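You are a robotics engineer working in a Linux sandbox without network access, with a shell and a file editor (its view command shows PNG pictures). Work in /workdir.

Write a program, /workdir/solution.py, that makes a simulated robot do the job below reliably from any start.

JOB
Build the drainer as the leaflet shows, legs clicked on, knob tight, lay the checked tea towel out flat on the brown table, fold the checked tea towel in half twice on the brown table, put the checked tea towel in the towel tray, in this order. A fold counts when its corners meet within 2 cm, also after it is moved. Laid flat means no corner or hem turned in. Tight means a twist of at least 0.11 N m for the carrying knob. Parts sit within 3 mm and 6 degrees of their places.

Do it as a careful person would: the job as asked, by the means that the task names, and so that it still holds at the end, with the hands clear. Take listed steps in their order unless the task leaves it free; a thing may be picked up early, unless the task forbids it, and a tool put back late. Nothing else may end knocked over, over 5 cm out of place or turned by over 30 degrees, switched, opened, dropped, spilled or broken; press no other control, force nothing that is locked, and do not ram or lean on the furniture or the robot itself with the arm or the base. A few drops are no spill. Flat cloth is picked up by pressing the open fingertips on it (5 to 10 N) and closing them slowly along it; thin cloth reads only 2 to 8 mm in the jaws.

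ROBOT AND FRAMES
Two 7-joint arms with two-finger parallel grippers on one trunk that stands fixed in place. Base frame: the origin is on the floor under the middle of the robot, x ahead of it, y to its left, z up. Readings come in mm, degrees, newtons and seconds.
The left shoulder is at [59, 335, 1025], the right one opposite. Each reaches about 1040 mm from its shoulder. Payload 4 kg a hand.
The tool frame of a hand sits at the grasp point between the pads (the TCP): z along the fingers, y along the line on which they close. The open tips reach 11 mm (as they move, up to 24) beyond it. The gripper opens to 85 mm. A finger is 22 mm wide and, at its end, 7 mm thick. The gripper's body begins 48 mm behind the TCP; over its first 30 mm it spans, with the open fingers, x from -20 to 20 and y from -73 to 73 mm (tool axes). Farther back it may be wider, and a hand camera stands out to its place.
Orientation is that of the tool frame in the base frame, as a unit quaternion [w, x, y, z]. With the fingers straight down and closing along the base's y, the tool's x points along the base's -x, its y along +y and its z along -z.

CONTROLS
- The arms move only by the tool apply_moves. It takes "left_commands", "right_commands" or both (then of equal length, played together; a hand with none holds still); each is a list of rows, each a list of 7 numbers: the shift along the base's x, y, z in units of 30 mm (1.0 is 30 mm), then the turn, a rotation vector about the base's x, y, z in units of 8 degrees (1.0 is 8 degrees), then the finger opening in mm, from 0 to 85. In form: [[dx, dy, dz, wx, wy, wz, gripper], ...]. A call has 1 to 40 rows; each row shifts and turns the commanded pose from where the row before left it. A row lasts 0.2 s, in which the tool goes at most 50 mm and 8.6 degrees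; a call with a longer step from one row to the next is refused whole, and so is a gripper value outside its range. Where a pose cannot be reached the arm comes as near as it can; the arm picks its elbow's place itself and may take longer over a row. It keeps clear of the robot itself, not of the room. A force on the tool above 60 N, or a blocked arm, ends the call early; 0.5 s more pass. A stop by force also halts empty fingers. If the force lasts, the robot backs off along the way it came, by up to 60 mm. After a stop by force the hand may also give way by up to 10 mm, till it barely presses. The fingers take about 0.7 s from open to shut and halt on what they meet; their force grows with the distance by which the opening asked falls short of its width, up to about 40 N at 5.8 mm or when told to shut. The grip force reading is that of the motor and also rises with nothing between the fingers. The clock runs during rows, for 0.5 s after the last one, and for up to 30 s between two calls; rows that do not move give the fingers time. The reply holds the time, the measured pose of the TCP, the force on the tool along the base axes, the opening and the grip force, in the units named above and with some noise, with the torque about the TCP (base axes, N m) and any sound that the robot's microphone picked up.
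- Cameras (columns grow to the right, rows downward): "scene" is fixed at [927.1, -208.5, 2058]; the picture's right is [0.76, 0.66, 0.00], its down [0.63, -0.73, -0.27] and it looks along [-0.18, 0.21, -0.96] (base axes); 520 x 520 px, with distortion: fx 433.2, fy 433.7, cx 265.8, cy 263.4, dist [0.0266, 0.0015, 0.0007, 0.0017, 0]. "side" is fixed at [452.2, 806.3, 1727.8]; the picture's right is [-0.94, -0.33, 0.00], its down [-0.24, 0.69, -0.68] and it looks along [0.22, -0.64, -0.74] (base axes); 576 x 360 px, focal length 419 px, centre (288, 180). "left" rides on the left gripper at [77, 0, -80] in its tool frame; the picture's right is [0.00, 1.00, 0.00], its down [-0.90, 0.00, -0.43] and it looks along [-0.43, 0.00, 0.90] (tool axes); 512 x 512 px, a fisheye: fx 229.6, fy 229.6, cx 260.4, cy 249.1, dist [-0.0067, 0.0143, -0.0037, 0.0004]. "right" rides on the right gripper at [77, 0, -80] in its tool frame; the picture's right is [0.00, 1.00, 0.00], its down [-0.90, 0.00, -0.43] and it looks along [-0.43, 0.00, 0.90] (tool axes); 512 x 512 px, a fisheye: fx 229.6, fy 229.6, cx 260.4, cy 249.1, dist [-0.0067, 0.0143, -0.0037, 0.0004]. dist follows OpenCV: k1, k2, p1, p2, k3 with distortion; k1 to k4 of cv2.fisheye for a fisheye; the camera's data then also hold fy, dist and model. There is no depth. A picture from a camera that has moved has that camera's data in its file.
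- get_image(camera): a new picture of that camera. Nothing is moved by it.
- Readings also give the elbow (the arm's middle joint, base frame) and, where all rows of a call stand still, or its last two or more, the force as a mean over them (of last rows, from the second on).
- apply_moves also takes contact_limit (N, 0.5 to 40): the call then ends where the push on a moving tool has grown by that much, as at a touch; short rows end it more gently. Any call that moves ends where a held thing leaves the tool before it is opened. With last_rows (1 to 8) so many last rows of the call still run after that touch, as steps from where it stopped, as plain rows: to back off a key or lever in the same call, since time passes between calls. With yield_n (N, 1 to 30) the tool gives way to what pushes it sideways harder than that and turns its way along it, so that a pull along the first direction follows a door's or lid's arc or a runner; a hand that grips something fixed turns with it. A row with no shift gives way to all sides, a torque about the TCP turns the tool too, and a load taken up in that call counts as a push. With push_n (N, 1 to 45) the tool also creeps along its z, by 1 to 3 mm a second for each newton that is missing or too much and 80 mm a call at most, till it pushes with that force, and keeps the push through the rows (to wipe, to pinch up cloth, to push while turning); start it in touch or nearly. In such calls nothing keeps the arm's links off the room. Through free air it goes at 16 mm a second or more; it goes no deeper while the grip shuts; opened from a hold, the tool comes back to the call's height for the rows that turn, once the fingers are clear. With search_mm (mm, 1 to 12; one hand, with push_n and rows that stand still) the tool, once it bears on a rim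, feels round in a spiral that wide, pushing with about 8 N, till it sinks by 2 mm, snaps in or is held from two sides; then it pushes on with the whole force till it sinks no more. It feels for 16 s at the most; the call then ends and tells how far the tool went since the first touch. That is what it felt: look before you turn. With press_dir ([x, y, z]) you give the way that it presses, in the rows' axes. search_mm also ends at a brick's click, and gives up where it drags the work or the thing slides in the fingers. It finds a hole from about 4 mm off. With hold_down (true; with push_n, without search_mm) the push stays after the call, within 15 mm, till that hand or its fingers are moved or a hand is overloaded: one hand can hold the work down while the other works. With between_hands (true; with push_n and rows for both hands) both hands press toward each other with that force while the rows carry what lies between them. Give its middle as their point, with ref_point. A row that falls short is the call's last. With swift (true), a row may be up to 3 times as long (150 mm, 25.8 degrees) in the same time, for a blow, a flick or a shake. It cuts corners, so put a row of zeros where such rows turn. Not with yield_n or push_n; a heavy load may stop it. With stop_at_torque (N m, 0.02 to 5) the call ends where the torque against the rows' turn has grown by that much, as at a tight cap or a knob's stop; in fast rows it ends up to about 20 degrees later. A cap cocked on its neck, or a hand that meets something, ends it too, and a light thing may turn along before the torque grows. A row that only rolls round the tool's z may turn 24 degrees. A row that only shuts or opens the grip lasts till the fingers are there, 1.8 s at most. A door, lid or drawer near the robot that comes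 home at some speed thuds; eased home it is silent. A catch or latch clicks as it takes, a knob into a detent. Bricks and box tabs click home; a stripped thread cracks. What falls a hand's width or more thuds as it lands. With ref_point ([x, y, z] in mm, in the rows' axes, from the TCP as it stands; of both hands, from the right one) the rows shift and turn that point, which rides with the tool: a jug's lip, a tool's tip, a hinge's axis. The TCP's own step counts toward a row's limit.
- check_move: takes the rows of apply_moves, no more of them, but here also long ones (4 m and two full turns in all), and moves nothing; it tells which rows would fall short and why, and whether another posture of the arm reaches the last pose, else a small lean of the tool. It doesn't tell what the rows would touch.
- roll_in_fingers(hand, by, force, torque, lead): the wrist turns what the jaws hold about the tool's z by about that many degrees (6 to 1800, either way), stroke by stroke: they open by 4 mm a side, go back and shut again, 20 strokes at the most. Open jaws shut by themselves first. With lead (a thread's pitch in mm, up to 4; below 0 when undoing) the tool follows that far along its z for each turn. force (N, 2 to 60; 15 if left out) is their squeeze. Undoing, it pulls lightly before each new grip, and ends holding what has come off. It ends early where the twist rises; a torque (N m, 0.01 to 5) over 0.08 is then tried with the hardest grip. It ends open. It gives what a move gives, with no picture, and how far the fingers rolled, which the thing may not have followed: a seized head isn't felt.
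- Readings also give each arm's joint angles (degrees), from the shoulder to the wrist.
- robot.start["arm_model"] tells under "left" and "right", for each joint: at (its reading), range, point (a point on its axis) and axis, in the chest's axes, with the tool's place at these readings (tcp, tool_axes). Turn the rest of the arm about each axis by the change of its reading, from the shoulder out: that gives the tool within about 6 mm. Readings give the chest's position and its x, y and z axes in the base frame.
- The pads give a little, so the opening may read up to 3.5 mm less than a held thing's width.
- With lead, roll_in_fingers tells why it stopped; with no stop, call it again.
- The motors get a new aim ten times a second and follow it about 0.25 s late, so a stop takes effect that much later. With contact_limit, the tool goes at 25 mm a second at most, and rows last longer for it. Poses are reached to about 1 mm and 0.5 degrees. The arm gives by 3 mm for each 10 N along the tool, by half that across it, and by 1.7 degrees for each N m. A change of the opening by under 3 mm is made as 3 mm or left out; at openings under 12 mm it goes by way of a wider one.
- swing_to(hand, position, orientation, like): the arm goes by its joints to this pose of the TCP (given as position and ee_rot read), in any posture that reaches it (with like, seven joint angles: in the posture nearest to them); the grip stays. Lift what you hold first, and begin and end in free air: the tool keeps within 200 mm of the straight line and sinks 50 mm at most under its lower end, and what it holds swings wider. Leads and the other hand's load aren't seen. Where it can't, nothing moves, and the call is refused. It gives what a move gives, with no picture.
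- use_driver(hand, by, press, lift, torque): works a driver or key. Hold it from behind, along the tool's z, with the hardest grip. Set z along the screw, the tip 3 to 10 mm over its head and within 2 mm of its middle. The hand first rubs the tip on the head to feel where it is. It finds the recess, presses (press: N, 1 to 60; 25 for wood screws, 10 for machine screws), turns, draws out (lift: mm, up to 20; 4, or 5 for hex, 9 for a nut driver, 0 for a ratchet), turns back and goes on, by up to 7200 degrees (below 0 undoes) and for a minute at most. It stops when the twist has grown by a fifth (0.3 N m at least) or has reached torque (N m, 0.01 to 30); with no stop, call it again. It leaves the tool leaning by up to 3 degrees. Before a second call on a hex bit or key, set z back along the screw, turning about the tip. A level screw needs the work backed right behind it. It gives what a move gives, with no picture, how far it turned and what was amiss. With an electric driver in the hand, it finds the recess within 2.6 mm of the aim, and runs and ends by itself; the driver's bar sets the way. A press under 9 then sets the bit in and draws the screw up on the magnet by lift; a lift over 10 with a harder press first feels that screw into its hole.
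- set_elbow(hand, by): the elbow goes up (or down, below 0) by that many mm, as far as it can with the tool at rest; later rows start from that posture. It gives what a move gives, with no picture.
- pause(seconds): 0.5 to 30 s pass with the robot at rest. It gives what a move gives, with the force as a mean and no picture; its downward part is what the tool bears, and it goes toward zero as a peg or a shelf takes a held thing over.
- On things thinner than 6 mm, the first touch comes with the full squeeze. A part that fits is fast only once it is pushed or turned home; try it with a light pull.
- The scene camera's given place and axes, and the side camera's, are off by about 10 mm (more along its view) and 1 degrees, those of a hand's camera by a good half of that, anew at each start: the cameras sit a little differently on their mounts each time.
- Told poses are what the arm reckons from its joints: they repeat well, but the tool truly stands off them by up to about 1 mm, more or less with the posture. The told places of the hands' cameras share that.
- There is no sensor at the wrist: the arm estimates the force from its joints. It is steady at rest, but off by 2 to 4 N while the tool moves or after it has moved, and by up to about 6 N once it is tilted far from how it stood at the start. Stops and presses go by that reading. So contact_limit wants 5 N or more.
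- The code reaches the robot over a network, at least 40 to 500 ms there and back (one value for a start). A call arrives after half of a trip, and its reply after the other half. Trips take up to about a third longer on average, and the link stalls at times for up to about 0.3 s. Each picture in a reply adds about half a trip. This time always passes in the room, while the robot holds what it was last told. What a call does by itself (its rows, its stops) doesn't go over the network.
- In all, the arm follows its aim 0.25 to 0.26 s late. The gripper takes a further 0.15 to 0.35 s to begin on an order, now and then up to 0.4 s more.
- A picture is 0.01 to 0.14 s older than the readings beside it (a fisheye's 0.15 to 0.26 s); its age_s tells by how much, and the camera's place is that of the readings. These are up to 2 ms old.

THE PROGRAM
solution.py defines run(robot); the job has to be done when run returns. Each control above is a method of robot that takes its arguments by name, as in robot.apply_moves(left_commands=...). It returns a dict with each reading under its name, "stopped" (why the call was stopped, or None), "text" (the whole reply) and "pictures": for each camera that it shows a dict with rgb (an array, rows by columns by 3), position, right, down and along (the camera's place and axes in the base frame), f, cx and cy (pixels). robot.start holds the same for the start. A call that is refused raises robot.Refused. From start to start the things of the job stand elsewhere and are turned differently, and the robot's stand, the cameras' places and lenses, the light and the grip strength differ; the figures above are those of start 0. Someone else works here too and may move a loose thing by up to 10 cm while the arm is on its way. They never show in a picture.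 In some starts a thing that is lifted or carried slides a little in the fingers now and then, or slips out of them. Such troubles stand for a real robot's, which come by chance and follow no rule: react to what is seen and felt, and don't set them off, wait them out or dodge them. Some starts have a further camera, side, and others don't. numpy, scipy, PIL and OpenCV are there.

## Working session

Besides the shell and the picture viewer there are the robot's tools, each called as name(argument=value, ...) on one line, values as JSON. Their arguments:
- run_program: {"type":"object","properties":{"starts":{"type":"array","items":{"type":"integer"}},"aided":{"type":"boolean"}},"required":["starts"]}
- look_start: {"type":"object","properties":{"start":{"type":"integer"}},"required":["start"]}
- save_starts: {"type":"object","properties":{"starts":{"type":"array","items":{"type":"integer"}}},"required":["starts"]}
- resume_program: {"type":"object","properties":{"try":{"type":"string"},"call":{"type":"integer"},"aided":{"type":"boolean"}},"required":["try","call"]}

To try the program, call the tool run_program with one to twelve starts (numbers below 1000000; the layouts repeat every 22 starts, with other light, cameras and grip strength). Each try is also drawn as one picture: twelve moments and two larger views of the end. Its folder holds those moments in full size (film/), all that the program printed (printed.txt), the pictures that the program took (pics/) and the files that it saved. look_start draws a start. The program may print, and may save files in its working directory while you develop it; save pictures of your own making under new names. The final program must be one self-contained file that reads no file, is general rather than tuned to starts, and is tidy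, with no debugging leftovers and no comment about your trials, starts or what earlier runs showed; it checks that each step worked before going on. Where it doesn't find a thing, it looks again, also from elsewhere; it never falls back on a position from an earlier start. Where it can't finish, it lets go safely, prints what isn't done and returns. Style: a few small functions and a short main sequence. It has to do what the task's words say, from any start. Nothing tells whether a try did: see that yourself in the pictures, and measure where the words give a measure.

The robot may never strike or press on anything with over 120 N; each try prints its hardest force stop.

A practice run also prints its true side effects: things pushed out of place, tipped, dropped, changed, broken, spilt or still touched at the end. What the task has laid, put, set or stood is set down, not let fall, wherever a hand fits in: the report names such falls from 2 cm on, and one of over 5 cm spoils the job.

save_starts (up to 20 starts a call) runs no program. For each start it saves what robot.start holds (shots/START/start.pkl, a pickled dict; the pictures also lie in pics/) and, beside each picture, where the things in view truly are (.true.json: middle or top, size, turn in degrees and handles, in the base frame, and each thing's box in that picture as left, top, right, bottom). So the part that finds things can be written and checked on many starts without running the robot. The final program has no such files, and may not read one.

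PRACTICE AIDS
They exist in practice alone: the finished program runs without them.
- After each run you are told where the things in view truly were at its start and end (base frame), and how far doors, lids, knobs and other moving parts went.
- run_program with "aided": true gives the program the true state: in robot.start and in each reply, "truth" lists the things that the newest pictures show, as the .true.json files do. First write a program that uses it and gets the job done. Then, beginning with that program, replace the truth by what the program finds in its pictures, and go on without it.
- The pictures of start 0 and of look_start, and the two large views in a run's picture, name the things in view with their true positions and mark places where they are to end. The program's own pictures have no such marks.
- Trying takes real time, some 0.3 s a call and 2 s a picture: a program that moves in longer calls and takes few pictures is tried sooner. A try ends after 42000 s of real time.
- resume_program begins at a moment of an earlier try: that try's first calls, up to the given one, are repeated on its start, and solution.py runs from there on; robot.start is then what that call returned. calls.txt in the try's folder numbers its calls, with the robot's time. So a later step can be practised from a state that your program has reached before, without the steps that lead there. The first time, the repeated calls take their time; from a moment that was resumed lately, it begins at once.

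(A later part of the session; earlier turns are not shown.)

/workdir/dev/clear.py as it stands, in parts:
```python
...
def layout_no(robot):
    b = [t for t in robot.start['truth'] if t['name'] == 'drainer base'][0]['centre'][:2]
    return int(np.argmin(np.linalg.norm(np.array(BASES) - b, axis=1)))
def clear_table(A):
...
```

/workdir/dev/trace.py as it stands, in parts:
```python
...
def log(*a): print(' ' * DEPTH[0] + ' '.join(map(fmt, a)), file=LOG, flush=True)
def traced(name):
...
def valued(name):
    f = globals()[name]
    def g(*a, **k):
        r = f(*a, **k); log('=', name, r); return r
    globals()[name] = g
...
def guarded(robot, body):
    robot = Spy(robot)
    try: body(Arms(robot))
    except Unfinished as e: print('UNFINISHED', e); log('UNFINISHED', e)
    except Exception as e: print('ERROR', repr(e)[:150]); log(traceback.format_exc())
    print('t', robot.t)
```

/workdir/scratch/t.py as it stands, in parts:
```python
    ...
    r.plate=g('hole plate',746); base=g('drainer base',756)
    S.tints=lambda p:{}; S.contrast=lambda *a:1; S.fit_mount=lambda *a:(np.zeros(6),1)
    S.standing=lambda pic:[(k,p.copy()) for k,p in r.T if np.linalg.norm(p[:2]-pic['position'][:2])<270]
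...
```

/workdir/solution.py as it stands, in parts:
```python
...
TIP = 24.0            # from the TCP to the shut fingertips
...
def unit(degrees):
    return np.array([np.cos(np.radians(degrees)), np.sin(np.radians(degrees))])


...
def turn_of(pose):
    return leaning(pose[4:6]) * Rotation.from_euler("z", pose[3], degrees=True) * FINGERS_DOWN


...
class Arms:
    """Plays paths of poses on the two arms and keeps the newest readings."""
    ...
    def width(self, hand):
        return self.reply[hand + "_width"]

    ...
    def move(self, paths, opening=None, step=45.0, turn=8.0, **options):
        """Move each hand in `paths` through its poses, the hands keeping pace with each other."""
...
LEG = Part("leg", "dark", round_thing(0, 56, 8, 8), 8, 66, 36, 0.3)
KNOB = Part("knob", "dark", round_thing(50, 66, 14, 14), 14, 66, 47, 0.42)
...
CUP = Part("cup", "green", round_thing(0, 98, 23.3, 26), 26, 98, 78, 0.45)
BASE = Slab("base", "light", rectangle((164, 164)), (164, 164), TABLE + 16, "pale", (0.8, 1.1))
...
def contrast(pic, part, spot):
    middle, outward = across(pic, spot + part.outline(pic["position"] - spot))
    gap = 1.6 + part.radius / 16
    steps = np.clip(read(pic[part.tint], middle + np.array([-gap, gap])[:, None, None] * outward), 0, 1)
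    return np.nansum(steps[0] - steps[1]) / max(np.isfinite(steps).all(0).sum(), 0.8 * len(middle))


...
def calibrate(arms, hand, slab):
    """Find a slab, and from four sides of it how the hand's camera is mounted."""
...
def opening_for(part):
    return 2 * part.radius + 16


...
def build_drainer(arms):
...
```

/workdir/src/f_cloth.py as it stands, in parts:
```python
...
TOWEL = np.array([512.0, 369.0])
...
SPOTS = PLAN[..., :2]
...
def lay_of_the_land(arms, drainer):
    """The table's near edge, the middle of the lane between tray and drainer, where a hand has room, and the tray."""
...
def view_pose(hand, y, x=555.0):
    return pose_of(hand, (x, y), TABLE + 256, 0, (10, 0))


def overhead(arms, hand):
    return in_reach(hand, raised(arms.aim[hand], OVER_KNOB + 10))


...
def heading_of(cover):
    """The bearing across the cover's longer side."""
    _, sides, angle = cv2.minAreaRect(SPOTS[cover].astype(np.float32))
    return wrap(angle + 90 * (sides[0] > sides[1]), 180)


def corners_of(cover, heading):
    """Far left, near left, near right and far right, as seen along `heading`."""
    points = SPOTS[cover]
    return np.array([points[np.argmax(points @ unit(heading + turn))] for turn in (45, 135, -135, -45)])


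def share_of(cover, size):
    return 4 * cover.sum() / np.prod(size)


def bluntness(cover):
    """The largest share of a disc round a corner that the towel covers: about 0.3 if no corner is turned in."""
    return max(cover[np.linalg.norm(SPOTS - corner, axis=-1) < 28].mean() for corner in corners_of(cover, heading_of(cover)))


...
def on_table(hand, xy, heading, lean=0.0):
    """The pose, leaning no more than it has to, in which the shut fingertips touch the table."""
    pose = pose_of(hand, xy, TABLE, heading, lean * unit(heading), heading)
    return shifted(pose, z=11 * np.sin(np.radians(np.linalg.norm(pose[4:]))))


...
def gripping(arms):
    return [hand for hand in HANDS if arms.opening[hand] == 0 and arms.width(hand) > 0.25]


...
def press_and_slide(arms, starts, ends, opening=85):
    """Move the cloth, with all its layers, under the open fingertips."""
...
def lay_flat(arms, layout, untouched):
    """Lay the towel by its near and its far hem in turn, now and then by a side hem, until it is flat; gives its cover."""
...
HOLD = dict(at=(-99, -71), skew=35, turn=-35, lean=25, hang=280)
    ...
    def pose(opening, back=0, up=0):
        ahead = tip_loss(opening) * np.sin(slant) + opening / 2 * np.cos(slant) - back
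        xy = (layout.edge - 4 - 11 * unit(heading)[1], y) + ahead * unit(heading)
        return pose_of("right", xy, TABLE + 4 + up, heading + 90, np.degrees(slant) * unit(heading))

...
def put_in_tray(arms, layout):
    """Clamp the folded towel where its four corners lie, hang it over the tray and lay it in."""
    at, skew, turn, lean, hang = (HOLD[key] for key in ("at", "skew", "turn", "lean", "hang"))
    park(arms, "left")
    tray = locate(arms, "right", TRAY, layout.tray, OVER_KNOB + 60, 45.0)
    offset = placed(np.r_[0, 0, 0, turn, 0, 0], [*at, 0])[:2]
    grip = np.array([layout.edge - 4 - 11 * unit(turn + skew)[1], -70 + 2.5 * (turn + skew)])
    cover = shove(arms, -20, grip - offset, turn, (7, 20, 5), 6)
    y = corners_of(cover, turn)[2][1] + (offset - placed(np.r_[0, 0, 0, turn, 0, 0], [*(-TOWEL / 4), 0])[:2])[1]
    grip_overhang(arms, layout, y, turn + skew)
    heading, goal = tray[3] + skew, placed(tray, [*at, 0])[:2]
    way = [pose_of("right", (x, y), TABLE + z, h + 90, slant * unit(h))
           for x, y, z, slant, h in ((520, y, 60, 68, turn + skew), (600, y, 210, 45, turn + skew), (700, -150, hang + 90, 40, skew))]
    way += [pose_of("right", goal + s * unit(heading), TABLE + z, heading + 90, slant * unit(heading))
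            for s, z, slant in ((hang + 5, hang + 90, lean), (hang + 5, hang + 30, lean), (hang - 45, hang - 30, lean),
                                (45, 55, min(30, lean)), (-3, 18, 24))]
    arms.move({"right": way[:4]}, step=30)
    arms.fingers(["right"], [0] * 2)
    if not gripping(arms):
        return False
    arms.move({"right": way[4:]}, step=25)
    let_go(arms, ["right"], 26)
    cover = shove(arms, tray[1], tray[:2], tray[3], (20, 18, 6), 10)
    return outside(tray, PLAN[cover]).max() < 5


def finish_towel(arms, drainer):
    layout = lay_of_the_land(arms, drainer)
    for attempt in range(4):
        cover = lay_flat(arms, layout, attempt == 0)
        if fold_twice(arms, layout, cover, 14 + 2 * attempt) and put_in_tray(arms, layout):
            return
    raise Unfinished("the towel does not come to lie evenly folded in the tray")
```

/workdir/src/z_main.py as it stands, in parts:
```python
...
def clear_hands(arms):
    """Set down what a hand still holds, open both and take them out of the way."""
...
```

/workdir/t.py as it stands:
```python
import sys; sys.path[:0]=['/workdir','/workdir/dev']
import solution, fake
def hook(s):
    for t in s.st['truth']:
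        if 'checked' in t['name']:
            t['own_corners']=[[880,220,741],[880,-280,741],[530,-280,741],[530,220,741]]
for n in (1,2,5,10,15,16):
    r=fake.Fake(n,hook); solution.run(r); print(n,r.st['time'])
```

```bash
cd /workdir && sed -i 's/fold_twice(arms, layout, cover, 14 + 2 \* attempt)/fold_twice(arms, layout, cover, 17 + 2 * attempt)/' src/f_cloth.py && cat >> dev/clear.py <<'EOF'
_play, _row = Arms.play, Arms.row
def long_row(self, hand, pose, opening):
    before, after = turn_of(self.aim[hand]), turn_of(pose)
    shift = pose[:3] - self.aim[hand][:3] - after.apply([0, 0, TIP]) + before.apply([0, 0, TIP])
    turn = (after * before.inv()).as_rotvec(degrees=True)
    self.aim[hand], self.opening[hand] = np.array(pose, float), opening
    return [*map(float, shift / 30), *map(float, turn / 8), float(opening)]
def play(self, tracks, **o):
    Arms.row = long_row if o.get('swift') else _row
    return _play(self, tracks, **o)
Arms.play = play
EOF
cat > dev/ctrace.py <<'EOF'
for n in 'lay_of_the_land pinch press_and_slide string_out open_heap lay_by_hem draw_over_table fetch lay_flat fold_lengthwise lift_strip smooth_strip fold_across fold_twice shove grip_overhang put_in_tray'.split(): traced(n)
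for n in 'stretch middle_line is_rectangle'.split(): valued(n)
def towel_truth(A, tag):
    if 'truth' not in A.robot.start: return
    for cam in ('scene', 'left', 'right'):
        for t in A.robot.get_image(camera=cam).get('truth') or []:
            if 'own_corners' in t:
                E = np.array(t['own_corners'], float); STATE['E'] = E
                log('TRUE', tag, np.int32(E).tolist(), 'top', int(t['top_z']), 'open', str(t['lies_open']), 'gaps', np.int32([np.linalg.norm(E[i] - E[j]) for i in range(4) for j in range(i)]).tolist()); return E
_survey = survey
def survey(arms, views, height=2):
    c = _survey(arms, views, height); STATE['sv'] = STATE.get('sv', 0) + 1; np.savez_compressed('cover%02d.npz' % STATE['sv'], c=c)
    h = heading_of(c); K = corners_of(c, h)
    log('SURVEY', STATE['sv'], 'pic', STATE['pics'], 'head', h, np.int32(K).tolist(), 'sides', np.int32(np.linalg.norm(K - np.roll(K, 1, 0), axis=1)).tolist(), 'area %.3f' % share_of(c, TOWEL), 'blunt', bluntness(c), 'ymax', SPOTS[c][:, 1].max())
    towel_truth(arms, 'survey'); return c
def after(name):
    f = globals()[name]
    def g(arms, *a, **k):
        r = f(arms, *a, **k); towel_truth(arms, name); return r
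    globals()[name] = g
for n in 'gather carry_between grip_overhang'.split(): after(n)
_fingers = Arms.fingers
def fingers(self, hands, openings, **k):
    r = _fingers(self, hands, openings, **k)
    if list(openings) == [0, 0] and not k and len(hands) == 1: towel_truth(self, 'hang'); self.robot.get_image(camera='left')
    return r
Arms.fingers = fingers
_tighten = tighten
def tighten(arms):
    if STATE.get('no_tighten'): return
    before = {h: (arms.width(h), arms.reply[h + '_finger_force']) for h in gripping(arms)}; n = arms.robot.n
    _tighten(arms)
    if arms.robot.n > n:
        log('TIGHTEN', before, {h: (arms.width(h), arms.reply[h + '_finger_force']) for h in before})
        STATE['drops'] = STATE.get('drops', 0) + (len(gripping(arms)) < len(before))
        STATE['no_tighten'] = STATE['drops'] > 1
EOF
cat > dev/dtrace.py <<'EOF'
for n in 'locate calibrate find_part find_fallen stand_up set_aside pick_up put_on sink_in height_at click_leg_on try_plate put_plate_on screw_knob_on'.split(): traced(n)
for n in 'fit_mount lying fallen best_grasp lower carrying'.split(): valued(n)
_fit = fit
def fit(pic, thing, place, free, reaches):
    r = _fit(pic, thing, place, free, reaches)
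    if reaches != (3, 2): log('= fit', thing, np.array(place, float), r, contrast(pic, thing, r[0][:3]) if isinstance(thing, Part) else '')
    return r
_standing = standing
def standing(pic):
    r = _standing(pic); log('= standing', [(k, p[:2]) for k, p in r]); return r
EOF
cat > dev/exp8.py <<'EOF'
VARIANTS = dict(A=dict(at=(-99, -71), skew=35, turn=-35, lean=25, hang=280), B=dict(at=(-104, -72), skew=35, turn=-15, lean=40, hang=283),
                C=dict(at=(-104, -32), skew=0, turn=0, lean=25, hang=232), D=dict(at=(-104, 0), skew=0, turn=0, lean=25, hang=232))
def force_drops(which):
    f = globals()['pick_up']
    def g(arms, part, drainer):
        r = f(arms, part, drainer)
        if part in which:
            which.remove(part); log('FORCED DROP', part)
            arms.move({'left': np.r_[640, 170, arms.aim['left'][2] + 20, arms.aim['left'][3], 14, 6]})
            arms.fingers(['left'], [opening_for(part)])
        return r
    globals()['pick_up'] = g
def run(robot):
    k = layout_no(robot)
    def drainer(arms):
        STATE['cap'] = 1300
        if k == 2: force_drops([LEG, KNOB, CUP])
        build_drainer(arms); clear_hands(arms); print('done')
    def cloth(arms):
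        STATE['cap'] = 600
        HOLD.update(VARIANTS[{3: 'A', 14: 'A', 4: 'B', 15: 'B', 5: 'C', 16: 'C', 17: 'D', 19: 'D'}[k]])
        clear_table(arms)
        base = calibrate(arms, 'left', BASE)
        layout = lay_of_the_land(arms, base)
        globals()['lay_of_the_land'] = lambda *a: layout
        if k in (14, 15, 16, 19): globals()['locate'] = lambda *a: np.array([670, -60, 770, 0, 0, 0.])
        finish_towel(arms, base)
        print('done', arms.robot.t); log('DONE')
        lay_flat(arms, layout, False)
        print('flat again')
    guarded(robot, drainer if k in (13, 0, 1, 2) else cloth)
EOF
cat > mk.sh <<'EOF'
cd /workdir; cat src/[a-z]_*.py "$@" > solution.py; python3 -m py_compile solution.py && wc -l solution.py
EOF
sh mk.sh dev/trace.py dev/clear.py dev/ctrace.py dev/dtrace.py dev/exp8.py
cd scratch
sed -i 's/S.Part(.p.,0,0,11,0,0,0)/S.BOSS/; s/S.fit_mount=lambda \*a:(np.zeros(6),1)/S.fit_mount=lambda p,t,pl:(np.zeros(6),pl,1)/' t.py
cat > tc.py <<'EOF'
import sys; sys.path[:0]=['/workdir','/workdir/dev']
import solution as S, fake, numpy as np, json, pickle, cv2
class F(fake.Fake):
    def apply_moves(s,**k):
        if k.get('contact_limit')==5:
            k={a:(b[:max(1,len(b)*55//100)] if 'commands' in a else b) for a,b in k.items()}; st=super().apply_moves(**k); st['stopped']='touch'; st['text']=''; return st
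        st=super().apply_moves(**k); st['text']=''; st['stopped']=None
        for h in S.HANDS: st[h+'_finger_force']=35
        return st
    def pause(s,**k): s.st['time']+=1; return s.st
    def get_image(s,camera): return dict(pictures={camera:s.start['pictures'][camera]},truth=[],stopped=None,text='')
def rect(c,size,h):
    d=S.SPOTS-c; return (np.abs(d@S.unit(h))<size[0]/2)&(np.abs(d@S.unit(h+90))<size[1]/2)
seq=[rect((820,-20),(110,300),-5),rect((670,-20),(360,480),3),rect((700,-20),(370,512),2),rect((625,-20),(186,512),0),rect((625,-20),(186,280),0),rect((650,-60),(258,186),4),
     rect((695,-420),(258,186),0),rect((650,-60),(258,186),4),rect((690,-20),(440,370),0),rect((700,-20),(370,512),2)]
def sv(arms,views,height=2):
    arms.move({h:[S.overhead(arms,h),S.view_pose(h,y)] for h,y in views.items()},85); return seq.pop(0)
def shove(arms,view,goal,heading,*a):
    S.press_and_slide(arms,{'right':S.on_table('right',goal+20,17)},{'right':S.on_table('right',goal,-17)}); return rect(goal,(258,186),heading)
S._survey=sv; S.clear_table=lambda a:None; S.shove=shove
S.calibrate=lambda a,h,sl:np.array([695,-420,770,0,0,0.]) if h=='right' else np.array([610,358,756,20,0,0.])
S.locate=lambda *a:np.array([695,-420,770,0,0,0.])
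S.fit=lambda pic,th,pl,*a:(np.array(pl,float),1)
S.run(F(int(sys.argv[1])))
EOF
for n in 3 4 5 17; do echo cloth $n; python3 tc.py $n | head -20; done; tail -3 log.txt; for n in 0 1 13; do python3 t.py $n | head; done; tail -5 log.txt
```

```text
1391 solution.py
cloth 3
done 200.8
flat again
t 320.2
cloth 4
  far right [471. -28. 868.] 254 t 167.6
  far right [464. -31. 870.] 249 t 167.6
  far right [447. -37. 830.] 251 t 167.6
  far right [430. -43. 790.] 261 t 167.6
done 201.8
flat again
t 321.2
cloth 5
done 200.00000000000003
flat again
t 319.4
cloth 17
done 199.80000000000004
flat again
t 319.20000000000005
 #244 pic 111 right
 = is_rectangle True
< lay_flat <198000>
0 done
t 364.99999999999983
1 done
t 391.9999999999998
13 done
t 387.1999999999997
#310 378s l [595.2,337.8,939.0] w 62.0/0 F [0.0,0.0,0.0]   
#311 379s l [595.2,337.8,949.0] w 62.0/0 F [0.0,0.0,0.0]   
#312 382s l [515.8,400.0,1019.6] w 85.0/0 F [0.0,0.0,0.0]   
#313 383s r [500.0,-480.0,1024.0] w 85.0/0 F [0.0,0.0,0.0]   
#314 387s r [515.8,-400.0,1019.6] w 85.0/0 F [0.0,0.0,0.0]   
```

```bash
cd /workdir && sed -i 's/-70 + 2.5 \* (turn + skew)/-70 + 4.5 * (turn + skew)/' src/f_cloth.py && sh mk.sh dev/trace.py dev/clear.py dev/ctrace.py dev/dtrace.py dev/exp8.py && cd scratch && python3 tc.py 4
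```

```text
1391 solution.py
done 202.0
flat again
t 321.4
```

run_program(starts=[101,132,133,134,135,136,137,146,147,148,149,151], aided=true)

```text
start 101: the program ran to its end; ended at 646 s after 318 calls; force stops 0; side effects: none; picture: runs/022_start101/film.png
truly, at the start (base frame, mm): drainer base middle [627.0, 373.0, 754.0], turned -88.0 degrees; hole plate middle [812.0, 411.0, 755.0], turned -88.0 degrees; cutlery cup middle [665.0, 212.0, 789.0], turned -103.0 degrees; cutlery cup middle [706.0, 61.0, 789.0], turned -90.0 degrees; cutlery cup middle [641.0, 129.0, 789.0], turned -89.0 degrees; cutlery cup middle [641.0, -75.0, 789.0], turned -112.0 degrees; marker ring middle [627.0, -177.0, 744.0], turned -88.0 degrees; drainer leg middle [589.0, 203.0, 773.0], turned -67.0 degrees; drainer leg middle [535.0, 244.0, 773.0], turned -79.0 degrees; drainer leg middle [602.0, 256.0, 773.0], turned -75.0 degrees; drainer leg middle [681.0, -2.0, 773.0], turned -75.0 degrees; carrying knob middle [561.0, 27.0, 773.0], turned -101.0 degrees; checked tea towel middle [820.0, -42.0, 759.0], its own corners [[788.0, -34.0, 741.0], [814.0, -189.0, 741.0], [760.0, 1.0, 767.0], [782.0, 147.0, 746.0]], 17% lying open; brown table top [810.0, -10.0, 740.0], turned -90.0 degrees; towel tray top [695.0, -420.0, 744.0], turned -90.0 degrees
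truly, at the end (base frame, mm): drainer base middle [627.0, 372.0, 754.0], turned -88.0 degrees; hole plate middle [627.0, 372.0, 828.0], turned -88.0 degrees; cutlery cup middle [661.0, 407.0, 797.0], turned -44.0 degrees; cutlery cup middle [592.0, 403.0, 797.0], turned -123.0 degrees; cutlery cup middle [662.0, 339.0, 797.0], turned -122.0 degrees; cutlery cup middle [594.0, 336.0, 797.0], turned -57.0 degrees; marker ring middle [627.0, 372.0, 823.0], turned -57.0 degrees; drainer leg middle [557.0, 438.0, 789.0], turned -83.0 degrees; drainer leg middle [697.0, 307.0, 789.0], turned -127.0 degrees; drainer leg middle [693.0, 443.0, 789.0], turned -75.0 degrees; drainer leg middle [561.0, 302.0, 789.0], turned -89.0 degrees; carrying knob middle [627.0, 372.0, 865.0], turned -116.0 degrees; checked tea towel middle [820.0, -42.0, 759.0], its own corners [[788.0, -34.0, 741.0], [814.0, -189.0, 741.0], [760.0, 1.0, 767.0], [782.0, 147.0, 746.0]], 17% lying open; brown table top [810.0, -10.0, 740.0], turned -90.0 degrees; towel tray top [695.0, -420.0, 744.0], turned -90.0 degrees; towel tray middle [695.0, -420.0, 755.0], turned -90.0 degrees
done
t 646.3

start 132: the program ran to its end; ended at 726 s after 314 calls; force stops 0; side effects: none; picture: runs/022_start132/film.png
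truly, at the start (base frame, mm): drainer base middle [610.0, 358.0, 754.0], turned -99.0 degrees; hole plate middle [809.0, 374.0, 755.0], turned -88.0 degrees; cutlery cup middle [725.0, 188.0, 789.0], turned -90.0 degrees; cutlery cup middle [617.0, 175.0, 789.0], turned -103.0 degrees; cutlery cup middle [708.0, 84.0, 789.0], turned -92.0 degrees; cutlery cup middle [652.0, -84.0, 789.0], turned -70.0 degrees; marker ring middle [548.0, -72.0, 744.0], turned -97.0 degrees; drainer leg middle [673.0, 219.0, 773.0], turned -83.0 degrees; drainer leg middle [605.0, 56.0, 773.0], turned -85.0 degrees; drainer leg middle [572.0, 240.0, 773.0], turned -87.0 degrees; drainer leg middle [644.0, 44.0, 773.0], turned -126.0 degrees; carrying knob middle [608.0, -14.0, 773.0], turned -75.0 degrees; checked tea towel middle [820.0, -42.0, 759.0], its own corners [[788.0, -34.0, 741.0], [814.0, -189.0, 741.0], [760.0, 1.0, 767.0], [782.0, 147.0, 746.0]], 17% lying open; brown table top [810.0, -10.0, 740.0], turned -90.0 degrees; towel tray top [695.0, -420.0, 744.0], turned -90.0 degrees
truly, at the end (base frame, mm): drainer base middle [610.0, 359.0, 754.0], turned -99.0 degrees; hole plate middle [610.0, 359.0, 828.0], turned -99.0 degrees; cutlery cup middle [639.0, 320.0, 797.0], turned -132.0 degrees; cutlery cup middle [649.0, 388.0, 797.0], turned -52.0 degrees; cutlery cup middle [583.0, 398.0, 797.0], turned -134.0 degrees; cutlery cup middle [572.0, 331.0, 797.0], turned -25.0 degrees; marker ring middle [610.0, 359.0, 823.0], turned -165.0 degrees; drainer leg middle [666.0, 281.0, 789.0], turned -78.0 degrees; drainer leg middle [554.0, 437.0, 789.0], turned -118.0 degrees; drainer leg middle [688.0, 415.0, 789.0], turned 174.0 degrees; drainer leg middle [532.0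, 303.0, 789.0], turned -160.0 degrees; carrying knob middle [610.0, 359.0, 865.0], turned -101.0 degrees; checked tea towel middle [820.0, -42.0, 759.0], its own corners [[788.0, -34.0, 741.0], [814.0, -189.0, 741.0], [760.0, 1.0, 767.0], [782.0, 147.0, 746.0]], 17% lying open; brown table top [810.0, -10.0, 740.0], turned -90.0 degrees; towel tray top [695.0, -420.0, 744.0], turned -90.0 degrees; towel tray middle [695.0, -420.0, 755.0], turned -90.0 degrees
done
t 726.0

start 133: the program ran to its end; ended at 635 s after 320 calls; force stops 0; side effects: none; picture: runs/022_start133/film.png
truly, at the start (base frame, mm): drainer base middle [622.0, 393.0, 754.0], turned -91.0 degrees; hole plate middle [807.0, 372.0, 755.0], turned -90.0 degrees; cutlery cup middle [752.0, 180.0, 789.0], turned -85.0 degrees; cutlery cup middle [640.0, 173.0, 789.0], turned -123.0 degrees; cutlery cup middle [665.0, 57.0, 789.0], turned -62.0 degrees; cutlery cup middle [656.0, -100.0, 789.0], turned -93.0 degrees; marker ring middle [584.0, -109.0, 744.0], turned -90.0 degrees; drainer leg middle [557.0, 236.0, 773.0], turned -95.0 degrees; drainer leg middle [523.0, 221.0, 773.0], turned -88.0 degrees; drainer leg middle [634.0, 268.0, 773.0], turned -105.0 degrees; drainer leg middle [660.0, -17.0, 773.0], turned -55.0 degrees; carrying knob middle [597.0, 55.0, 773.0], turned -92.0 degrees; checked tea towel middle [820.0, -42.0, 759.0], its own corners [[788.0, -34.0, 741.0], [814.0, -189.0, 741.0], [760.0, 1.0, 767.0], [782.0, 147.0, 746.0]], 17% lying open; brown table top [810.0, -10.0, 740.0], turned -90.0 degrees; towel tray top [695.0, -420.0, 744.0], turned -90.0 degrees; towel tray middle [695.0, -420.0, 755.0], turned -90.0 degrees
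truly, at the end (base frame, mm): drainer base middle [622.0, 393.0, 754.0], turned -91.0 degrees; hole plate middle [622.0, 393.0, 828.0], turned -91.0 degrees; cutlery cup middle [589.0, 428.0, 797.0], turned -121.0 degrees; cutlery cup middle [657.0, 429.0, 797.0], turned -73.0 degrees; cutlery cup middle [655.0, 359.0, 797.0], turned -93.0 degrees; cutlery cup middle [587.0, 361.0, 797.0], turned -41.0 degrees; marker ring middle [622.0, 393.0, 823.0], turned -23.0 degrees; drainer leg middle [689.0, 324.0, 789.0], turned -128.0 degrees; drainer leg middle [556.0, 462.0, 789.0], turned -106.0 degrees; drainer leg middle [692.0, 460.0, 789.0], turned -99.0 degrees; drainer leg middle [553.0, 326.0, 789.0], turned -22.0 degrees; carrying knob middle [622.0, 393.0, 865.0], turned -113.0 degrees; checked tea towel middle [820.0, -42.0, 759.0], its own corners [[788.0, -34.0, 741.0], [814.0, -189.0, 741.0], [760.0, 1.0, 767.0], [782.0, 147.0, 746.0]], 17% lying open; brown table top [810.0, -10.0, 740.0], turned -90.0 degrees; towel tray top [695.0, -420.0, 744.0], turned -90.0 degrees; towel tray middle [695.0, -420.0, 755.0], turned -90.0 degrees
done
t 635.1

start 134: the program ran to its end; ended at 191 s after 167 calls; force stops 0; side effects: none; picture: runs/022_start134/film.png
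truly, at the start (base frame, mm): drainer base middle [617.0, 394.0, 754.0], turned -93.0 degrees; hole plate middle [809.0, 345.0, 755.0], turned -97.0 degrees; cutlery cup middle [647.0, 204.0, 789.0], turned -64.0 degrees; cutlery cup middle [723.0, 116.0, 789.0], turned -85.0 degrees; cutlery cup middle [641.0, 85.0, 789.0], turned -87.0 degrees; cutlery cup middle [682.0, -132.0, 789.0], turned -86.0 degrees; marker ring middle [535.0, 45.0, 744.0], turned -74.0 degrees; drainer leg middle [534.0, 238.0, 773.0], turned -78.0 degrees; drainer leg middle [579.0, 164.0, 773.0], turned -55.0 degrees; drainer leg middle [536.0, 123.0, 773.0], turned -66.0 degrees; drainer leg middle [609.0, -37.0, 773.0], turned -59.0 degrees; carrying knob middle [651.0, 14.0, 773.0], turned -84.0 degrees; checked tea towel middle [820.0, -42.0, 759.0], its own corners [[788.0, -34.0, 741.0], [814.0, -189.0, 741.0], [760.0, 1.0, 767.0], [782.0, 147.0, 746.0]], 17% lying open; brown table top [810.0, -10.0, 740.0], turned -90.0 degrees; towel tray top [695.0, -420.0, 744.0], turned -90.0 degrees; towel tray middle [695.0, -420.0, 755.0], turned -90.0 degrees
truly, at the end (base frame, mm): drainer base middle [617.0, 394.0, 754.0], turned -93.0 degrees; hole plate middle [809.0, 345.0, 755.0], turned -97.0 degrees; cutlery cup middle [648.0, 204.0, 789.0], turned -63.0 degrees; cutlery cup middle [728.0, 97.0, 789.0], turned -96.0 degrees; cutlery cup middle [637.0, 84.0, 789.0], turned -87.0 degrees; cutlery cup middle [682.0, -132.0, 789.0], turned -86.0 degrees; marker ring middle [535.0, 45.0, 744.0], turned -74.0 degrees; drainer leg middle [592.0, 151.0, 748.0], turned 71.0 degrees; drainer leg middle [603.0, 113.0, 748.0], turned 94.0 degrees; drainer leg middle [535.0, 123.0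, 773.0], turned -66.0 degrees; drainer leg middle [609.0, -37.0, 773.0], turned -59.0 degrees; carrying knob middle [651.0, 14.0, 773.0], turned -84.0 degrees; checked tea towel middle [820.0, -42.0, 759.0], its own corners [[788.0, -34.0, 741.0], [814.0, -189.0, 741.0], [760.0, 1.0, 767.0], [782.0, 147.0, 746.0]], 17% lying open; brown table top [810.0, -10.0, 740.0], turned -90.0 degrees; towel tray top [695.0, -420.0, 744.0], turned -90.0 degrees; towel tray middle [695.0, -420.0, 755.0], turned -90.0 degrees
UNFINISHED a leg could not be picked up
t 190.9

start 135: the program ran to its end; ended at 600 s after 349 calls; force stops 0; side effects: cd leg on the floor; cd cup on the floor; cd leg on the floor; cd cup on the floor; cd leg on the floor; cd cup on the floor; picture: runs/022_start135/film.png
truly, at the start (base frame, mm): drainer base middle [618.0, 369.0, 754.0], turned -92.0 degrees; hole plate middle [809.0, 372.0, 755.0], turned -88.0 degrees; cutlery cup middle [679.0, 214.0, 789.0], turned -74.0 degrees; cutlery cup middle [707.0, 41.0, 789.0], turned -75.0 degrees; cutlery cup middle [699.0, -43.0, 789.0], turned -92.0 degrees; cutlery cup middle [705.0, -135.0, 789.0], turned -71.0 degrees; marker ring middle [557.0, -126.0, 744.0], turned -111.0 degrees; drainer leg middle [543.0, 226.0, 773.0], turned -117.0 degrees; drainer leg middle [592.0, 142.0, 773.0], turned -73.0 degrees; drainer leg middle [561.0, 179.0, 773.0], turned -89.0 degrees; drainer leg middle [678.0, 121.0, 773.0], turned -54.0 degrees; carrying knob middle [559.0, 5.0, 773.0], turned -57.0 degrees; checked tea towel middle [820.0, -42.0, 759.0], its own corners [[788.0, -34.0, 741.0], [814.0, -189.0, 741.0], [760.0, 1.0, 767.0], [782.0, 147.0, 746.0]], 17% lying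 open; brown table top [810.0, -10.0, 740.0], turned -90.0 degrees; towel tray top [695.0, -420.0, 744.0], turned -90.0 degrees; towel tray middle [695.0, -420.0, 755.0], turned -90.0 degrees
truly, at the end (base frame, mm): drainer base middle [618.0, 369.0, 754.0], turned -92.0 degrees; hole plate middle [809.0, 372.0, 755.0], turned -88.0 degrees; cutlery cup middle [234.0, 176.0, 25.0], turned -10.0 degrees; cutlery cup middle [654.0, -172.0, 26.0], turned 119.0 degrees; cutlery cup middle [550.0, -565.0, 26.0], turned -166.0 degrees; cutlery cup middle [537.0, -737.0, 26.0], turned 148.0 degrees; marker ring middle [340.0, -375.0, 4.0], turned 2.0 degrees; drainer leg middle [190.0, 265.0, 8.0], turned -106.0 degrees; drainer leg middle [351.0, 103.0, 8.0], turned 62.0 degrees; drainer leg middle [308.0, 266.0, 8.0], turned -21.0 degrees; drainer leg middle [426.0, 117.0, 33.0], turned -84.0 degrees; carrying knob middle [431.0, -68.0, 13.0], turned -3.0 degrees; checked tea towel middle [755.0, 47.0, 745.0], its own corners [[864.0, -224.0, 758.0], [541.0, -25.0, 751.0], [618.0, 239.0, 741.0], [730.0, 100.0, 742.0]], 66% lying open; brown table top [810.0, -10.0, 740.0], turned -90.0 degrees; towel tray top [695.0, -420.0, 744.0], turned -90.0 degrees; towel tray middle [695.0, -420.0, 755.0], turned -90.0 degrees
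ERROR TimeoutError('cap')
t 600.3

start 136: the program ran to its end; ended at 601 s after 303 calls; force stops 0; side effects: cd leg on the floor; cd cup on the floor; cd leg on the floor; cd cup on the floor; cd leg on the floor; cd cup on the floor; picture: runs/022_start136/film.png
truly, at the start (base frame, mm): drainer base middle [598.0, 336.0, 754.0], turned -90.0 degrees; hole plate middle [797.0, 402.0, 755.0], turned -88.0 degrees; cutlery cup middle [763.0, 250.0, 789.0], turned -99.0 degrees; cutlery cup middle [677.0, 112.0, 789.0], turned -67.0 degrees; cutlery cup middle [673.0, 24.0, 789.0], turned -90.0 degrees; cutlery cup middle [709.0, -93.0, 789.0], turned -66.0 degrees; marker ring middle [581.0, -117.0, 744.0], turned -93.0 degrees; drainer leg middle [555.0, 217.0, 773.0], turned -117.0 degrees; drainer leg middle [653.0, 184.0, 773.0], turned -104.0 degrees; drainer leg middle [583.0, 142.0, 773.0], turned -100.0 degrees; drainer leg middle [571.0, -7.0, 773.0], turned -70.0 degrees; carrying knob middle [596.0, 56.0, 773.0], turned -94.0 degrees; checked tea towel middle [820.0, -42.0, 759.0], its own corners [[788.0, -34.0, 741.0], [814.0, -189.0, 741.0], [760.0, 1.0, 767.0], [782.0, 147.0, 746.0]], 17% lying open; brown table top [810.0, -10.0, 740.0], turned -90.0 degrees; towel tray top [695.0, -420.0, 744.0], turned -90.0 degrees
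truly, at the end (base frame, mm): drainer base middle [598.0, 336.0, 754.0], turned -90.0 degrees; hole plate middle [797.0, 402.0, 755.0], turned -88.0 degrees; cutlery cup middle [1167.0, 315.0, 25.0], turned 1.0 degrees; cutlery cup middle [307.0, -155.0, 25.0], turned -104.0 degrees; cutlery cup middle [504.0, -209.0, 26.0], turned -49.0 degrees; cutlery cup middle [263.0, -226.0, 25.0], turned 153.0 degrees; drainer leg middle [590.0, 141.0, 8.0], turned -16.0 degrees; drainer leg middle [247.0, 216.0, 8.0], turned -59.0 degrees; drainer leg middle [592.0, 330.0, 8.0], turned 133.0 degrees; drainer leg middle [360.0, 160.0, 8.0], turned 173.0 degrees; carrying knob middle [426.0, 26.0, 13.0], turned -48.0 degrees; checked tea towel middle [761.0, 19.0, 745.0], its own corners [[846.0, -276.0, 741.0], [483.0, 11.0, 739.0], [637.0, 140.0, 741.0], [768.0, 7.0, 746.0]], 62% lying open; brown table top [810.0, -10.0, 740.0], turned -90.0 degrees; towel tray top [695.0, -420.0, 744.0], turned -90.0 degrees; towel tray middle [695.0, -420.0, 755.0], turned -90.0 degrees
ERROR TimeoutError('cap')
t 601.4

start 137: the program ran to its end; ended at 601 s after 316 calls; force stops 0; side effects: cd leg on the floor; cd cup on the floor; cd leg on the floor; cd cup on the floor; cd leg on the floor; cd cup on the floor; picture: runs/022_start137/film.png
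truly, at the start (base frame, mm): drainer base middle [610.0, 387.0, 754.0], turned -101.0 degrees; hole plate middle [807.0, 385.0, 755.0], turned -93.0 degrees; cutlery cup middle [712.0, 79.0, 789.0], turned -99.0 degrees; cutlery cup middle [621.0, 170.0, 789.0], turned -109.0 degrees; cutlery cup middle [616.0, 25.0, 789.0], turned -99.0 degrees; cutlery cup middle [714.0, -106.0, 789.0], turned -122.0 degrees; marker ring middle [601.0, -87.0, 744.0], turned -73.0 degrees; drainer leg middle [677.0, 246.0, 773.0], turned -55.0 degrees; drainer leg middle [545.0, 202.0, 773.0], turned -123.0 degrees; drainer leg middle [544.0, 149.0, 773.0], turned -107.0 degrees; drainer leg middle [524.0, 70.0, 773.0], turned -101.0 degrees; carrying knob middle [541.0, 10.0, 773.0], turned -81.0 degrees; checked tea towel middle [820.0, -42.0, 759.0], its own corners [[788.0, -34.0, 741.0], [814.0, -189.0, 741.0], [760.0, 1.0, 767.0], [782.0, 147.0, 746.0]], 17% lying open; brown table top [810.0, -10.0, 740.0], turned -90.0 degrees; towel tray top [695.0, -420.0, 744.0], turned -90.0 degrees; towel tray middle [695.0, -420.0, 755.0], turned -90.0 degrees
truly, at the end (base frame, mm): drainer base middle [610.0, 387.0, 754.0], turned -101.0 degrees; hole plate middle [807.0, 385.0, 755.0], turned -93.0 degrees; cutlery cup middle [344.0, -406.0, 26.0], turned -9.0 degrees; cutlery cup middle [416.0, 407.0, 26.0], turned -151.0 degrees; cutlery cup middle [335.0, 547.0, 26.0], turned 66.0 degrees; cutlery cup middle [-38.0, -349.0, 26.0], turned -62.0 degrees; marker ring middle [442.0, -124.0, 4.0], turned -83.0 degrees; drainer leg middle [335.0, 411.0, 8.0], turned -95.0 degrees; drainer leg middle [434.0, 253.0, 8.0], turned 176.0 degrees; drainer leg middle [420.0,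 -87.0, 12.0], turned 18.0 degrees; drainer leg middle [453.0, -183.0, 8.0], turned -176.0 degrees; carrying knob middle [376.0, -92.0, 13.0], turned -113.0 degrees; checked tea towel middle [743.0, -32.0, 753.0], its own corners [[806.0, -57.0, 741.0], [750.0, -194.0, 744.0], [737.0, 43.0, 742.0], [643.0, -19.0, 741.0]], 24% lying open; brown table top [810.0, -10.0, 740.0], turned -90.0 degrees; towel tray top [695.0, -420.0, 744.0], turned -90.0 degrees; towel tray middle [695.0, -420.0, 755.0], turned -90.0 degrees
ERROR TimeoutError('cap')
t 600.7

start 146: the program ran to its end; ended at 600 s after 364 calls; force stops 0; side effects: cd leg on the floor; cd cup on the floor; cd leg on the floor; cd cup on the floor; cd leg on the floor; cd leg on the floor; picture: runs/022_start146/film.png
truly, at the start (base frame, mm): drainer base middle [608.0, 363.0, 754.0], turned -80.0 degrees; hole plate middle [816.0, 372.0, 755.0], turned -90.0 degrees; cutlery cup middle [722.0, 223.0, 789.0], turned -89.0 degrees; cutlery cup middle [707.0, 136.0, 789.0], turned -73.0 degrees; cutlery cup middle [687.0, 25.0, 789.0], turned -70.0 degrees; cutlery cup middle [683.0, -106.0, 789.0], turned -94.0 degrees; marker ring middle [617.0, -59.0, 744.0], turned -113.0 degrees; drainer leg middle [594.0, 210.0, 773.0], turned -68.0 degrees; drainer leg middle [540.0, 233.0, 773.0], turned -60.0 degrees; drainer leg middle [655.0, 239.0, 773.0], turned -88.0 degrees; drainer leg middle [579.0, 43.0, 773.0], turned -126.0 degrees; carrying knob middle [612.0, 95.0, 773.0], turned -74.0 degrees; checked tea towel middle [820.0, -42.0, 759.0], its own corners [[788.0, -34.0, 741.0], [814.0, -189.0, 741.0], [760.0, 1.0, 767.0], [782.0, 147.0, 746.0]], 17% lying open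; brown table top [810.0, -10.0, 740.0], turned -90.0 degrees; towel tray top [695.0, -420.0, 744.0], turned -90.0 degrees; towel tray middle [695.0, -420.0, 755.0], turned -90.0 degrees
truly, at the end (base frame, mm): drainer base middle [608.0, 363.0, 754.0], turned -80.0 degrees; hole plate middle [816.0, 372.0, 755.0], turned -90.0 degrees; cutlery cup middle [272.0, 120.0, 26.0], turned 176.0 degrees; cutlery cup middle [613.0, -417.0, 26.0], turned -89.0 degrees; cutlery cup middle [153.0, 133.0, 72.0], turned 160.0 degrees; cutlery cup middle [147.0, 289.0, 26.0], turned 19.0 degrees; marker ring middle [534.0, -287.0, 4.0], turned -129.0 degrees; drainer leg middle [401.0, 26.0, 8.0], turned 172.0 degrees; drainer leg middle [435.0, 63.0, 8.0], turned -168.0 degrees; drainer leg middle [579.0, -25.0, 8.0], turned 109.0 degrees; drainer leg middle [487.0, -355.0, 8.0], turned 5.0 degrees; carrying knob middle [431.0, 108.0, 33.0], turned -107.0 degrees; checked tea towel middle [760.0, 23.0, 755.0], its own corners [[656.0, -40.0, 746.0], [797.0, 86.0, 749.0], [719.0, -120.0, 741.0], [651.0, 112.0, 743.0]], 20% lying open; brown table top [810.0, -10.0, 740.0], turned -90.0 degrees; towel tray top [695.0, -420.0, 744.0], turned -90.0 degrees; towel tray middle [695.0, -420.0, 755.0], turned -90.0 degrees
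ERROR TimeoutError('cap')
t 600.4

start 147: the program ran to its end; ended at 601 s after 397 calls; force stops 0; side effects: cd leg on the floor; cd cup on the floor; cd leg on the floor; cd cup on the floor; cd leg on the floor; cd cup on the floor; picture: runs/022_start147/film.png
truly, at the start (base frame, mm): drainer base middle [622.0, 400.0, 754.0], turned -83.0 degrees; hole plate middle [812.0, 355.0, 755.0], turned -89.0 degrees; cutlery cup middle [753.0, 220.0, 789.0], turned -86.0 degrees; cutlery cup middle [673.0, 115.0, 789.0], turned -123.0 degrees; cutlery cup middle [675.0, 31.0, 789.0], turned -109.0 degrees; cutlery cup middle [716.0, -141.0, 789.0], turned -71.0 degrees; marker ring middle [565.0, -116.0, 744.0], turned -69.0 degrees; drainer leg middle [662.0, 246.0, 773.0], turned -60.0 degrees; drainer leg middle [607.0, 260.0, 773.0], turned -106.0 degrees; drainer leg middle [605.0, 80.0, 773.0], turned -72.0 degrees; drainer leg middle [615.0, -20.0, 773.0], turned -66.0 degrees; carrying knob middle [634.0, -72.0, 773.0], turned -110.0 degrees; checked tea towel middle [820.0, -42.0, 759.0], its own corners [[788.0, -34.0, 741.0], [814.0, -189.0, 741.0], [760.0, 1.0, 767.0], [782.0, 147.0, 746.0]], 17% lying open; brown table top [810.0, -10.0, 740.0], turned -90.0 degrees; towel tray top [695.0, -420.0, 744.0], turned -90.0 degrees; towel tray middle [695.0, -420.0, 755.0], turned -90.0 degrees
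truly, at the end (base frame, mm): drainer base middle [622.0, 400.0, 754.0], turned -83.0 degrees; hole plate middle [812.0, 355.0, 755.0], turned -89.0 degrees; cutlery cup middle [250.0, -383.0, 26.0], turned -17.0 degrees; cutlery cup middle [438.0, 41.0, 26.0], turned -173.0 degrees; cutlery cup middle [394.0, -649.0, 49.0], turned 71.0 degrees; cutlery cup middle [340.0, 170.0, 26.0], turned 85.0 degrees; marker ring middle [456.0, -73.0, 13.0], turned 16.0 degrees; drainer leg middle [385.0, -164.0, 8.0], turned -9.0 degrees; drainer leg middle [350.0, 223.0, 8.0], turned 9.0 degrees; drainer leg middle [464.0, -110.0, 8.0], turned -165.0 degrees; drainer leg middle [456.0, -192.0, 9.0], turned 8.0 degrees; carrying knob middle [473.0, -251.0, 13.0], turned -149.0 degrees; checked tea towel middle [655.0, -39.0, 745.0], its own corners [[524.0, -113.0, 744.0], [526.0, -110.0, 743.0], [526.0, -111.0, 741.0], [526.0, -115.0, 745.0]], 24% lying open; brown table top [810.0, -10.0, 740.0], turned -90.0 degrees; towel tray top [695.0, -420.0, 744.0], turned -90.0 degrees; towel tray middle [695.0, -420.0, 755.0], turned -90.0 degrees
ERROR TimeoutError('cap')
t 600.6

start 148: the program ran to its end; ended at 601 s after 392 calls; force stops 0; side effects: cd leg on the floor; cd cup on the floor; cd leg on the floor; cd cup on the floor; cd leg on the floor; cd cup on the floor; picture: runs/022_start148/film.png
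truly, at the start (base frame, mm): drainer base middle [618.0, 418.0, 754.0], turned -100.0 degrees; hole plate middle [812.0, 379.0, 755.0], turned -93.0 degrees; cutlery cup middle [708.0, 165.0, 789.0], turned -66.0 degrees; cutlery cup middle [624.0, 180.0, 789.0], turned -95.0 degrees; cutlery cup middle [624.0, 37.0, 789.0], turned -106.0 degrees; cutlery cup middle [652.0, -111.0, 789.0], turned -68.0 degrees; marker ring middle [553.0, -57.0, 744.0], turned -89.0 degrees; drainer leg middle [594.0, 123.0, 773.0], turned -83.0 degrees; drainer leg middle [590.0, 245.0, 773.0], turned -76.0 degrees; drainer leg middle [523.0, 144.0, 773.0], turned -80.0 degrees; drainer leg middle [532.0, 74.0, 773.0], turned -98.0 degrees; carrying knob middle [558.0, 16.0, 773.0], turned -76.0 degrees; checked tea towel middle [820.0, -42.0, 759.0], its own corners [[788.0, -34.0, 741.0], [814.0, -189.0, 741.0], [760.0, 1.0, 767.0], [782.0, 147.0, 746.0]], 17% lying open; brown table top [810.0, -10.0, 740.0], turned -90.0 degrees; towel tray top [695.0, -420.0, 744.0], turned -90.0 degrees
truly, at the end (base frame, mm): drainer base middle [618.0, 418.0, 754.0], turned -100.0 degrees; hole plate middle [812.0, 379.0, 755.0], turned -93.0 degrees; cutlery cup middle [781.0, 144.0, 26.0], turned -81.0 degrees; cutlery cup middle [292.0, 103.0, 26.0], turned -148.0 degrees; cutlery cup middle [203.0, -194.0, 25.0], turned 162.0 degrees; marker ring middle [430.0, -116.0, 4.0], turned -85.0 degrees; drainer leg middle [435.0, 158.0, 8.0], turned -7.0 degrees; drainer leg middle [428.0, 418.0, 8.0], turned 2.0 degrees; drainer leg middle [505.0, 156.0, 8.0], turned -90.0 degrees; drainer leg middle [419.0, -33.0, 8.0], turned 170.0 degrees; carrying knob middle [485.0, -62.0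, 13.0], turned -154.0 degrees; checked tea towel middle [769.0, 75.0, 750.0], its own corners [[622.0, 81.0, 761.0], [851.0, 174.0, 741.0], [915.0, -129.0, 741.0], [519.0, 154.0, 748.0]], 40% lying open; brown table top [810.0, -10.0, 740.0], turned -90.0 degrees; towel tray top [695.0, -420.0, 744.0], turned -90.0 degrees; towel tray middle [695.0, -420.0, 755.0], turned -90.0 degrees
ERROR TimeoutError('cap')
t 601.4

start 149: the program ran to its end; ended at 604 s after 286 calls; force stops 0; side effects: cd leg on the floor; cd cup on the floor; cd leg on the floor; cd leg on the floor; cd cup on the floor; cd leg on the floor; picture: runs/022_start149/film.png
truly, at the start (base frame, mm): drainer base middle [616.0, 348.0, 754.0], turned -99.0 degrees; hole plate middle [813.0, 370.0, 755.0], turned -88.0 degrees; cutlery cup middle [681.0, 200.0, 789.0], turned -96.0 degrees; cutlery cup middle [615.0, 127.0, 789.0], turned -84.0 degrees; cutlery cup middle [682.0, 32.0, 789.0], turned -79.0 degrees; cutlery cup middle [714.0, -74.0, 789.0], turned -123.0 degrees; marker ring middle [563.0, 63.0, 744.0], turned -90.0 degrees; drainer leg middle [597.0, 193.0, 773.0], turned -89.0 degrees; drainer leg middle [560.0, 169.0, 773.0], turned -78.0 degrees; drainer leg middle [546.0, 133.0, 773.0], turned -98.0 degrees; drainer leg middle [682.0, 94.0, 773.0], turned -118.0 degrees; carrying knob middle [566.0, 7.0, 773.0], turned -108.0 degrees; checked tea towel middle [820.0, -42.0, 759.0], its own corners [[788.0, -34.0, 741.0], [814.0, -189.0, 741.0], [760.0, 1.0, 767.0], [782.0, 147.0, 746.0]], 17% lying open; brown table top [810.0, -10.0, 740.0], turned -90.0 degrees; towel tray top [695.0, -420.0, 744.0], turned -90.0 degrees
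truly, at the end (base frame, mm): drainer base middle [616.0, 348.0, 754.0], turned -99.0 degrees; hole plate middle [813.0, 370.0, 755.0], turned -88.0 degrees; cutlery cup middle [252.0, 449.0, 26.0], turned -78.0 degrees; cutlery cup middle [128.0, 176.0, 71.0], turned -141.0 degrees; cutlery cup middle [515.0, -24.0, 26.0], turned -19.0 degrees; cutlery cup middle [54.0, -176.0, 71.0], turned -81.0 degrees; drainer leg middle [372.0, 198.0, 8.0], turned -166.0 degrees; drainer leg middle [213.0, -247.0, 8.0], turned 77.0 degrees; drainer leg middle [278.0, 367.0, 8.0], turned 102.0 degrees; carrying knob middle [197.0, -287.0, 13.0], turned -130.0 degrees; checked tea towel middle [718.0, -18.0, 744.0], its own corners [[537.0, -269.0, 741.0], [532.0, 152.0, 741.0], [880.0, 189.0, 741.0], [861.0, -232.0, 741.0]], 80% lying open; brown table top [810.0, -10.0, 740.0], turned -90.0 degrees; towel tray top [695.0, -420.0, 744.0], turned -90.0 degrees; leaflet middle [1019.0, 349.0, 873.0], turned -87.0 degrees; towel tray middle [695.0, -420.0, 755.0], turned -90.0 degrees
done 397.6
ERROR TimeoutError('cap')
t 603.6

start 151: the program ran to its end; ended at 600 s after 305 calls; force stops 0; side effects: cd leg on the floor; cd cup on the floor; cd leg on the floor; cd cup on the floor; cd leg on the floor; cd cup on the floor; picture: runs/022_start151/film.png
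truly, at the start (base frame, mm): drainer base middle [614.0, 406.0, 754.0], turned -84.0 degrees; hole plate middle [817.0, 376.0, 755.0], turned -84.0 degrees; cutlery cup middle [711.0, 206.0, 789.0], turned -69.0 degrees; cutlery cup middle [636.0, 123.0, 789.0], turned -75.0 degrees; cutlery cup middle [713.0, 98.0, 789.0], turned -90.0 degrees; cutlery cup middle [653.0, -121.0, 789.0], turned -111.0 degrees; marker ring middle [596.0, -49.0, 744.0], turned -72.0 degrees; drainer leg middle [593.0, 234.0, 773.0], turned -121.0 degrees; drainer leg middle [530.0, 199.0, 773.0], turned -105.0 degrees; drainer leg middle [565.0, 168.0, 773.0], turned -104.0 degrees; drainer leg middle [681.0, -3.0, 773.0], turned -67.0 degrees; carrying knob middle [599.0, 10.0, 773.0], turned -84.0 degrees; checked tea towel middle [820.0, -42.0, 759.0], its own corners [[788.0, -34.0, 741.0], [814.0, -189.0, 741.0], [760.0, 1.0, 767.0], [782.0, 147.0, 746.0]], 17% lying open; brown table top [810.0, -10.0, 740.0], turned -90.0 degrees; towel tray top [695.0, -420.0, 744.0], turned -90.0 degrees; towel tray middle [695.0, -420.0, 755.0], turned -90.0 degrees
truly, at the end (base frame, mm): drainer base middle [614.0, 406.0, 754.0], turned -84.0 degrees; hole plate middle [817.0, 376.0, 755.0], turned -84.0 degrees; cutlery cup middle [559.0, 500.0, 26.0], turned -133.0 degrees; cutlery cup middle [388.0, -393.0, 26.0], turned -4.0 degrees; cutlery cup middle [583.0, 295.0, 26.0], turned -40.0 degrees; cutlery cup middle [804.0, -569.0, 26.0], turned 124.0 degrees; marker ring middle [425.0, -111.0, 4.0], turned -100.0 degrees; drainer leg middle [-665.0, 638.0, 8.0], turned 89.0 degrees; drainer leg middle [332.0, 113.0, 8.0], turned 26.0 degrees; drainer leg middle [325.0, 65.0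, 8.0], turned 94.0 degrees; drainer leg middle [766.0, 40.0, 748.0], turned 168.0 degrees; carrying knob middle [474.0, 94.0, 13.0], turned -5.0 degrees; checked tea towel middle [765.0, 30.0, 746.0], its own corners [[502.0, 26.0, 742.0], [873.0, -244.0, 741.0], [683.0, 54.0, 744.0], [710.0, 124.0, 742.0]], 52% lying open; brown table top [810.0, -10.0, 740.0], turned -90.0 degrees; towel tray top [695.0, -420.0, 744.0], turned -90.0 degrees; towel tray middle [695.0, -420.0, 755.0], turned -90.0 degrees
ERROR TimeoutError('cap')
t 600.4
```

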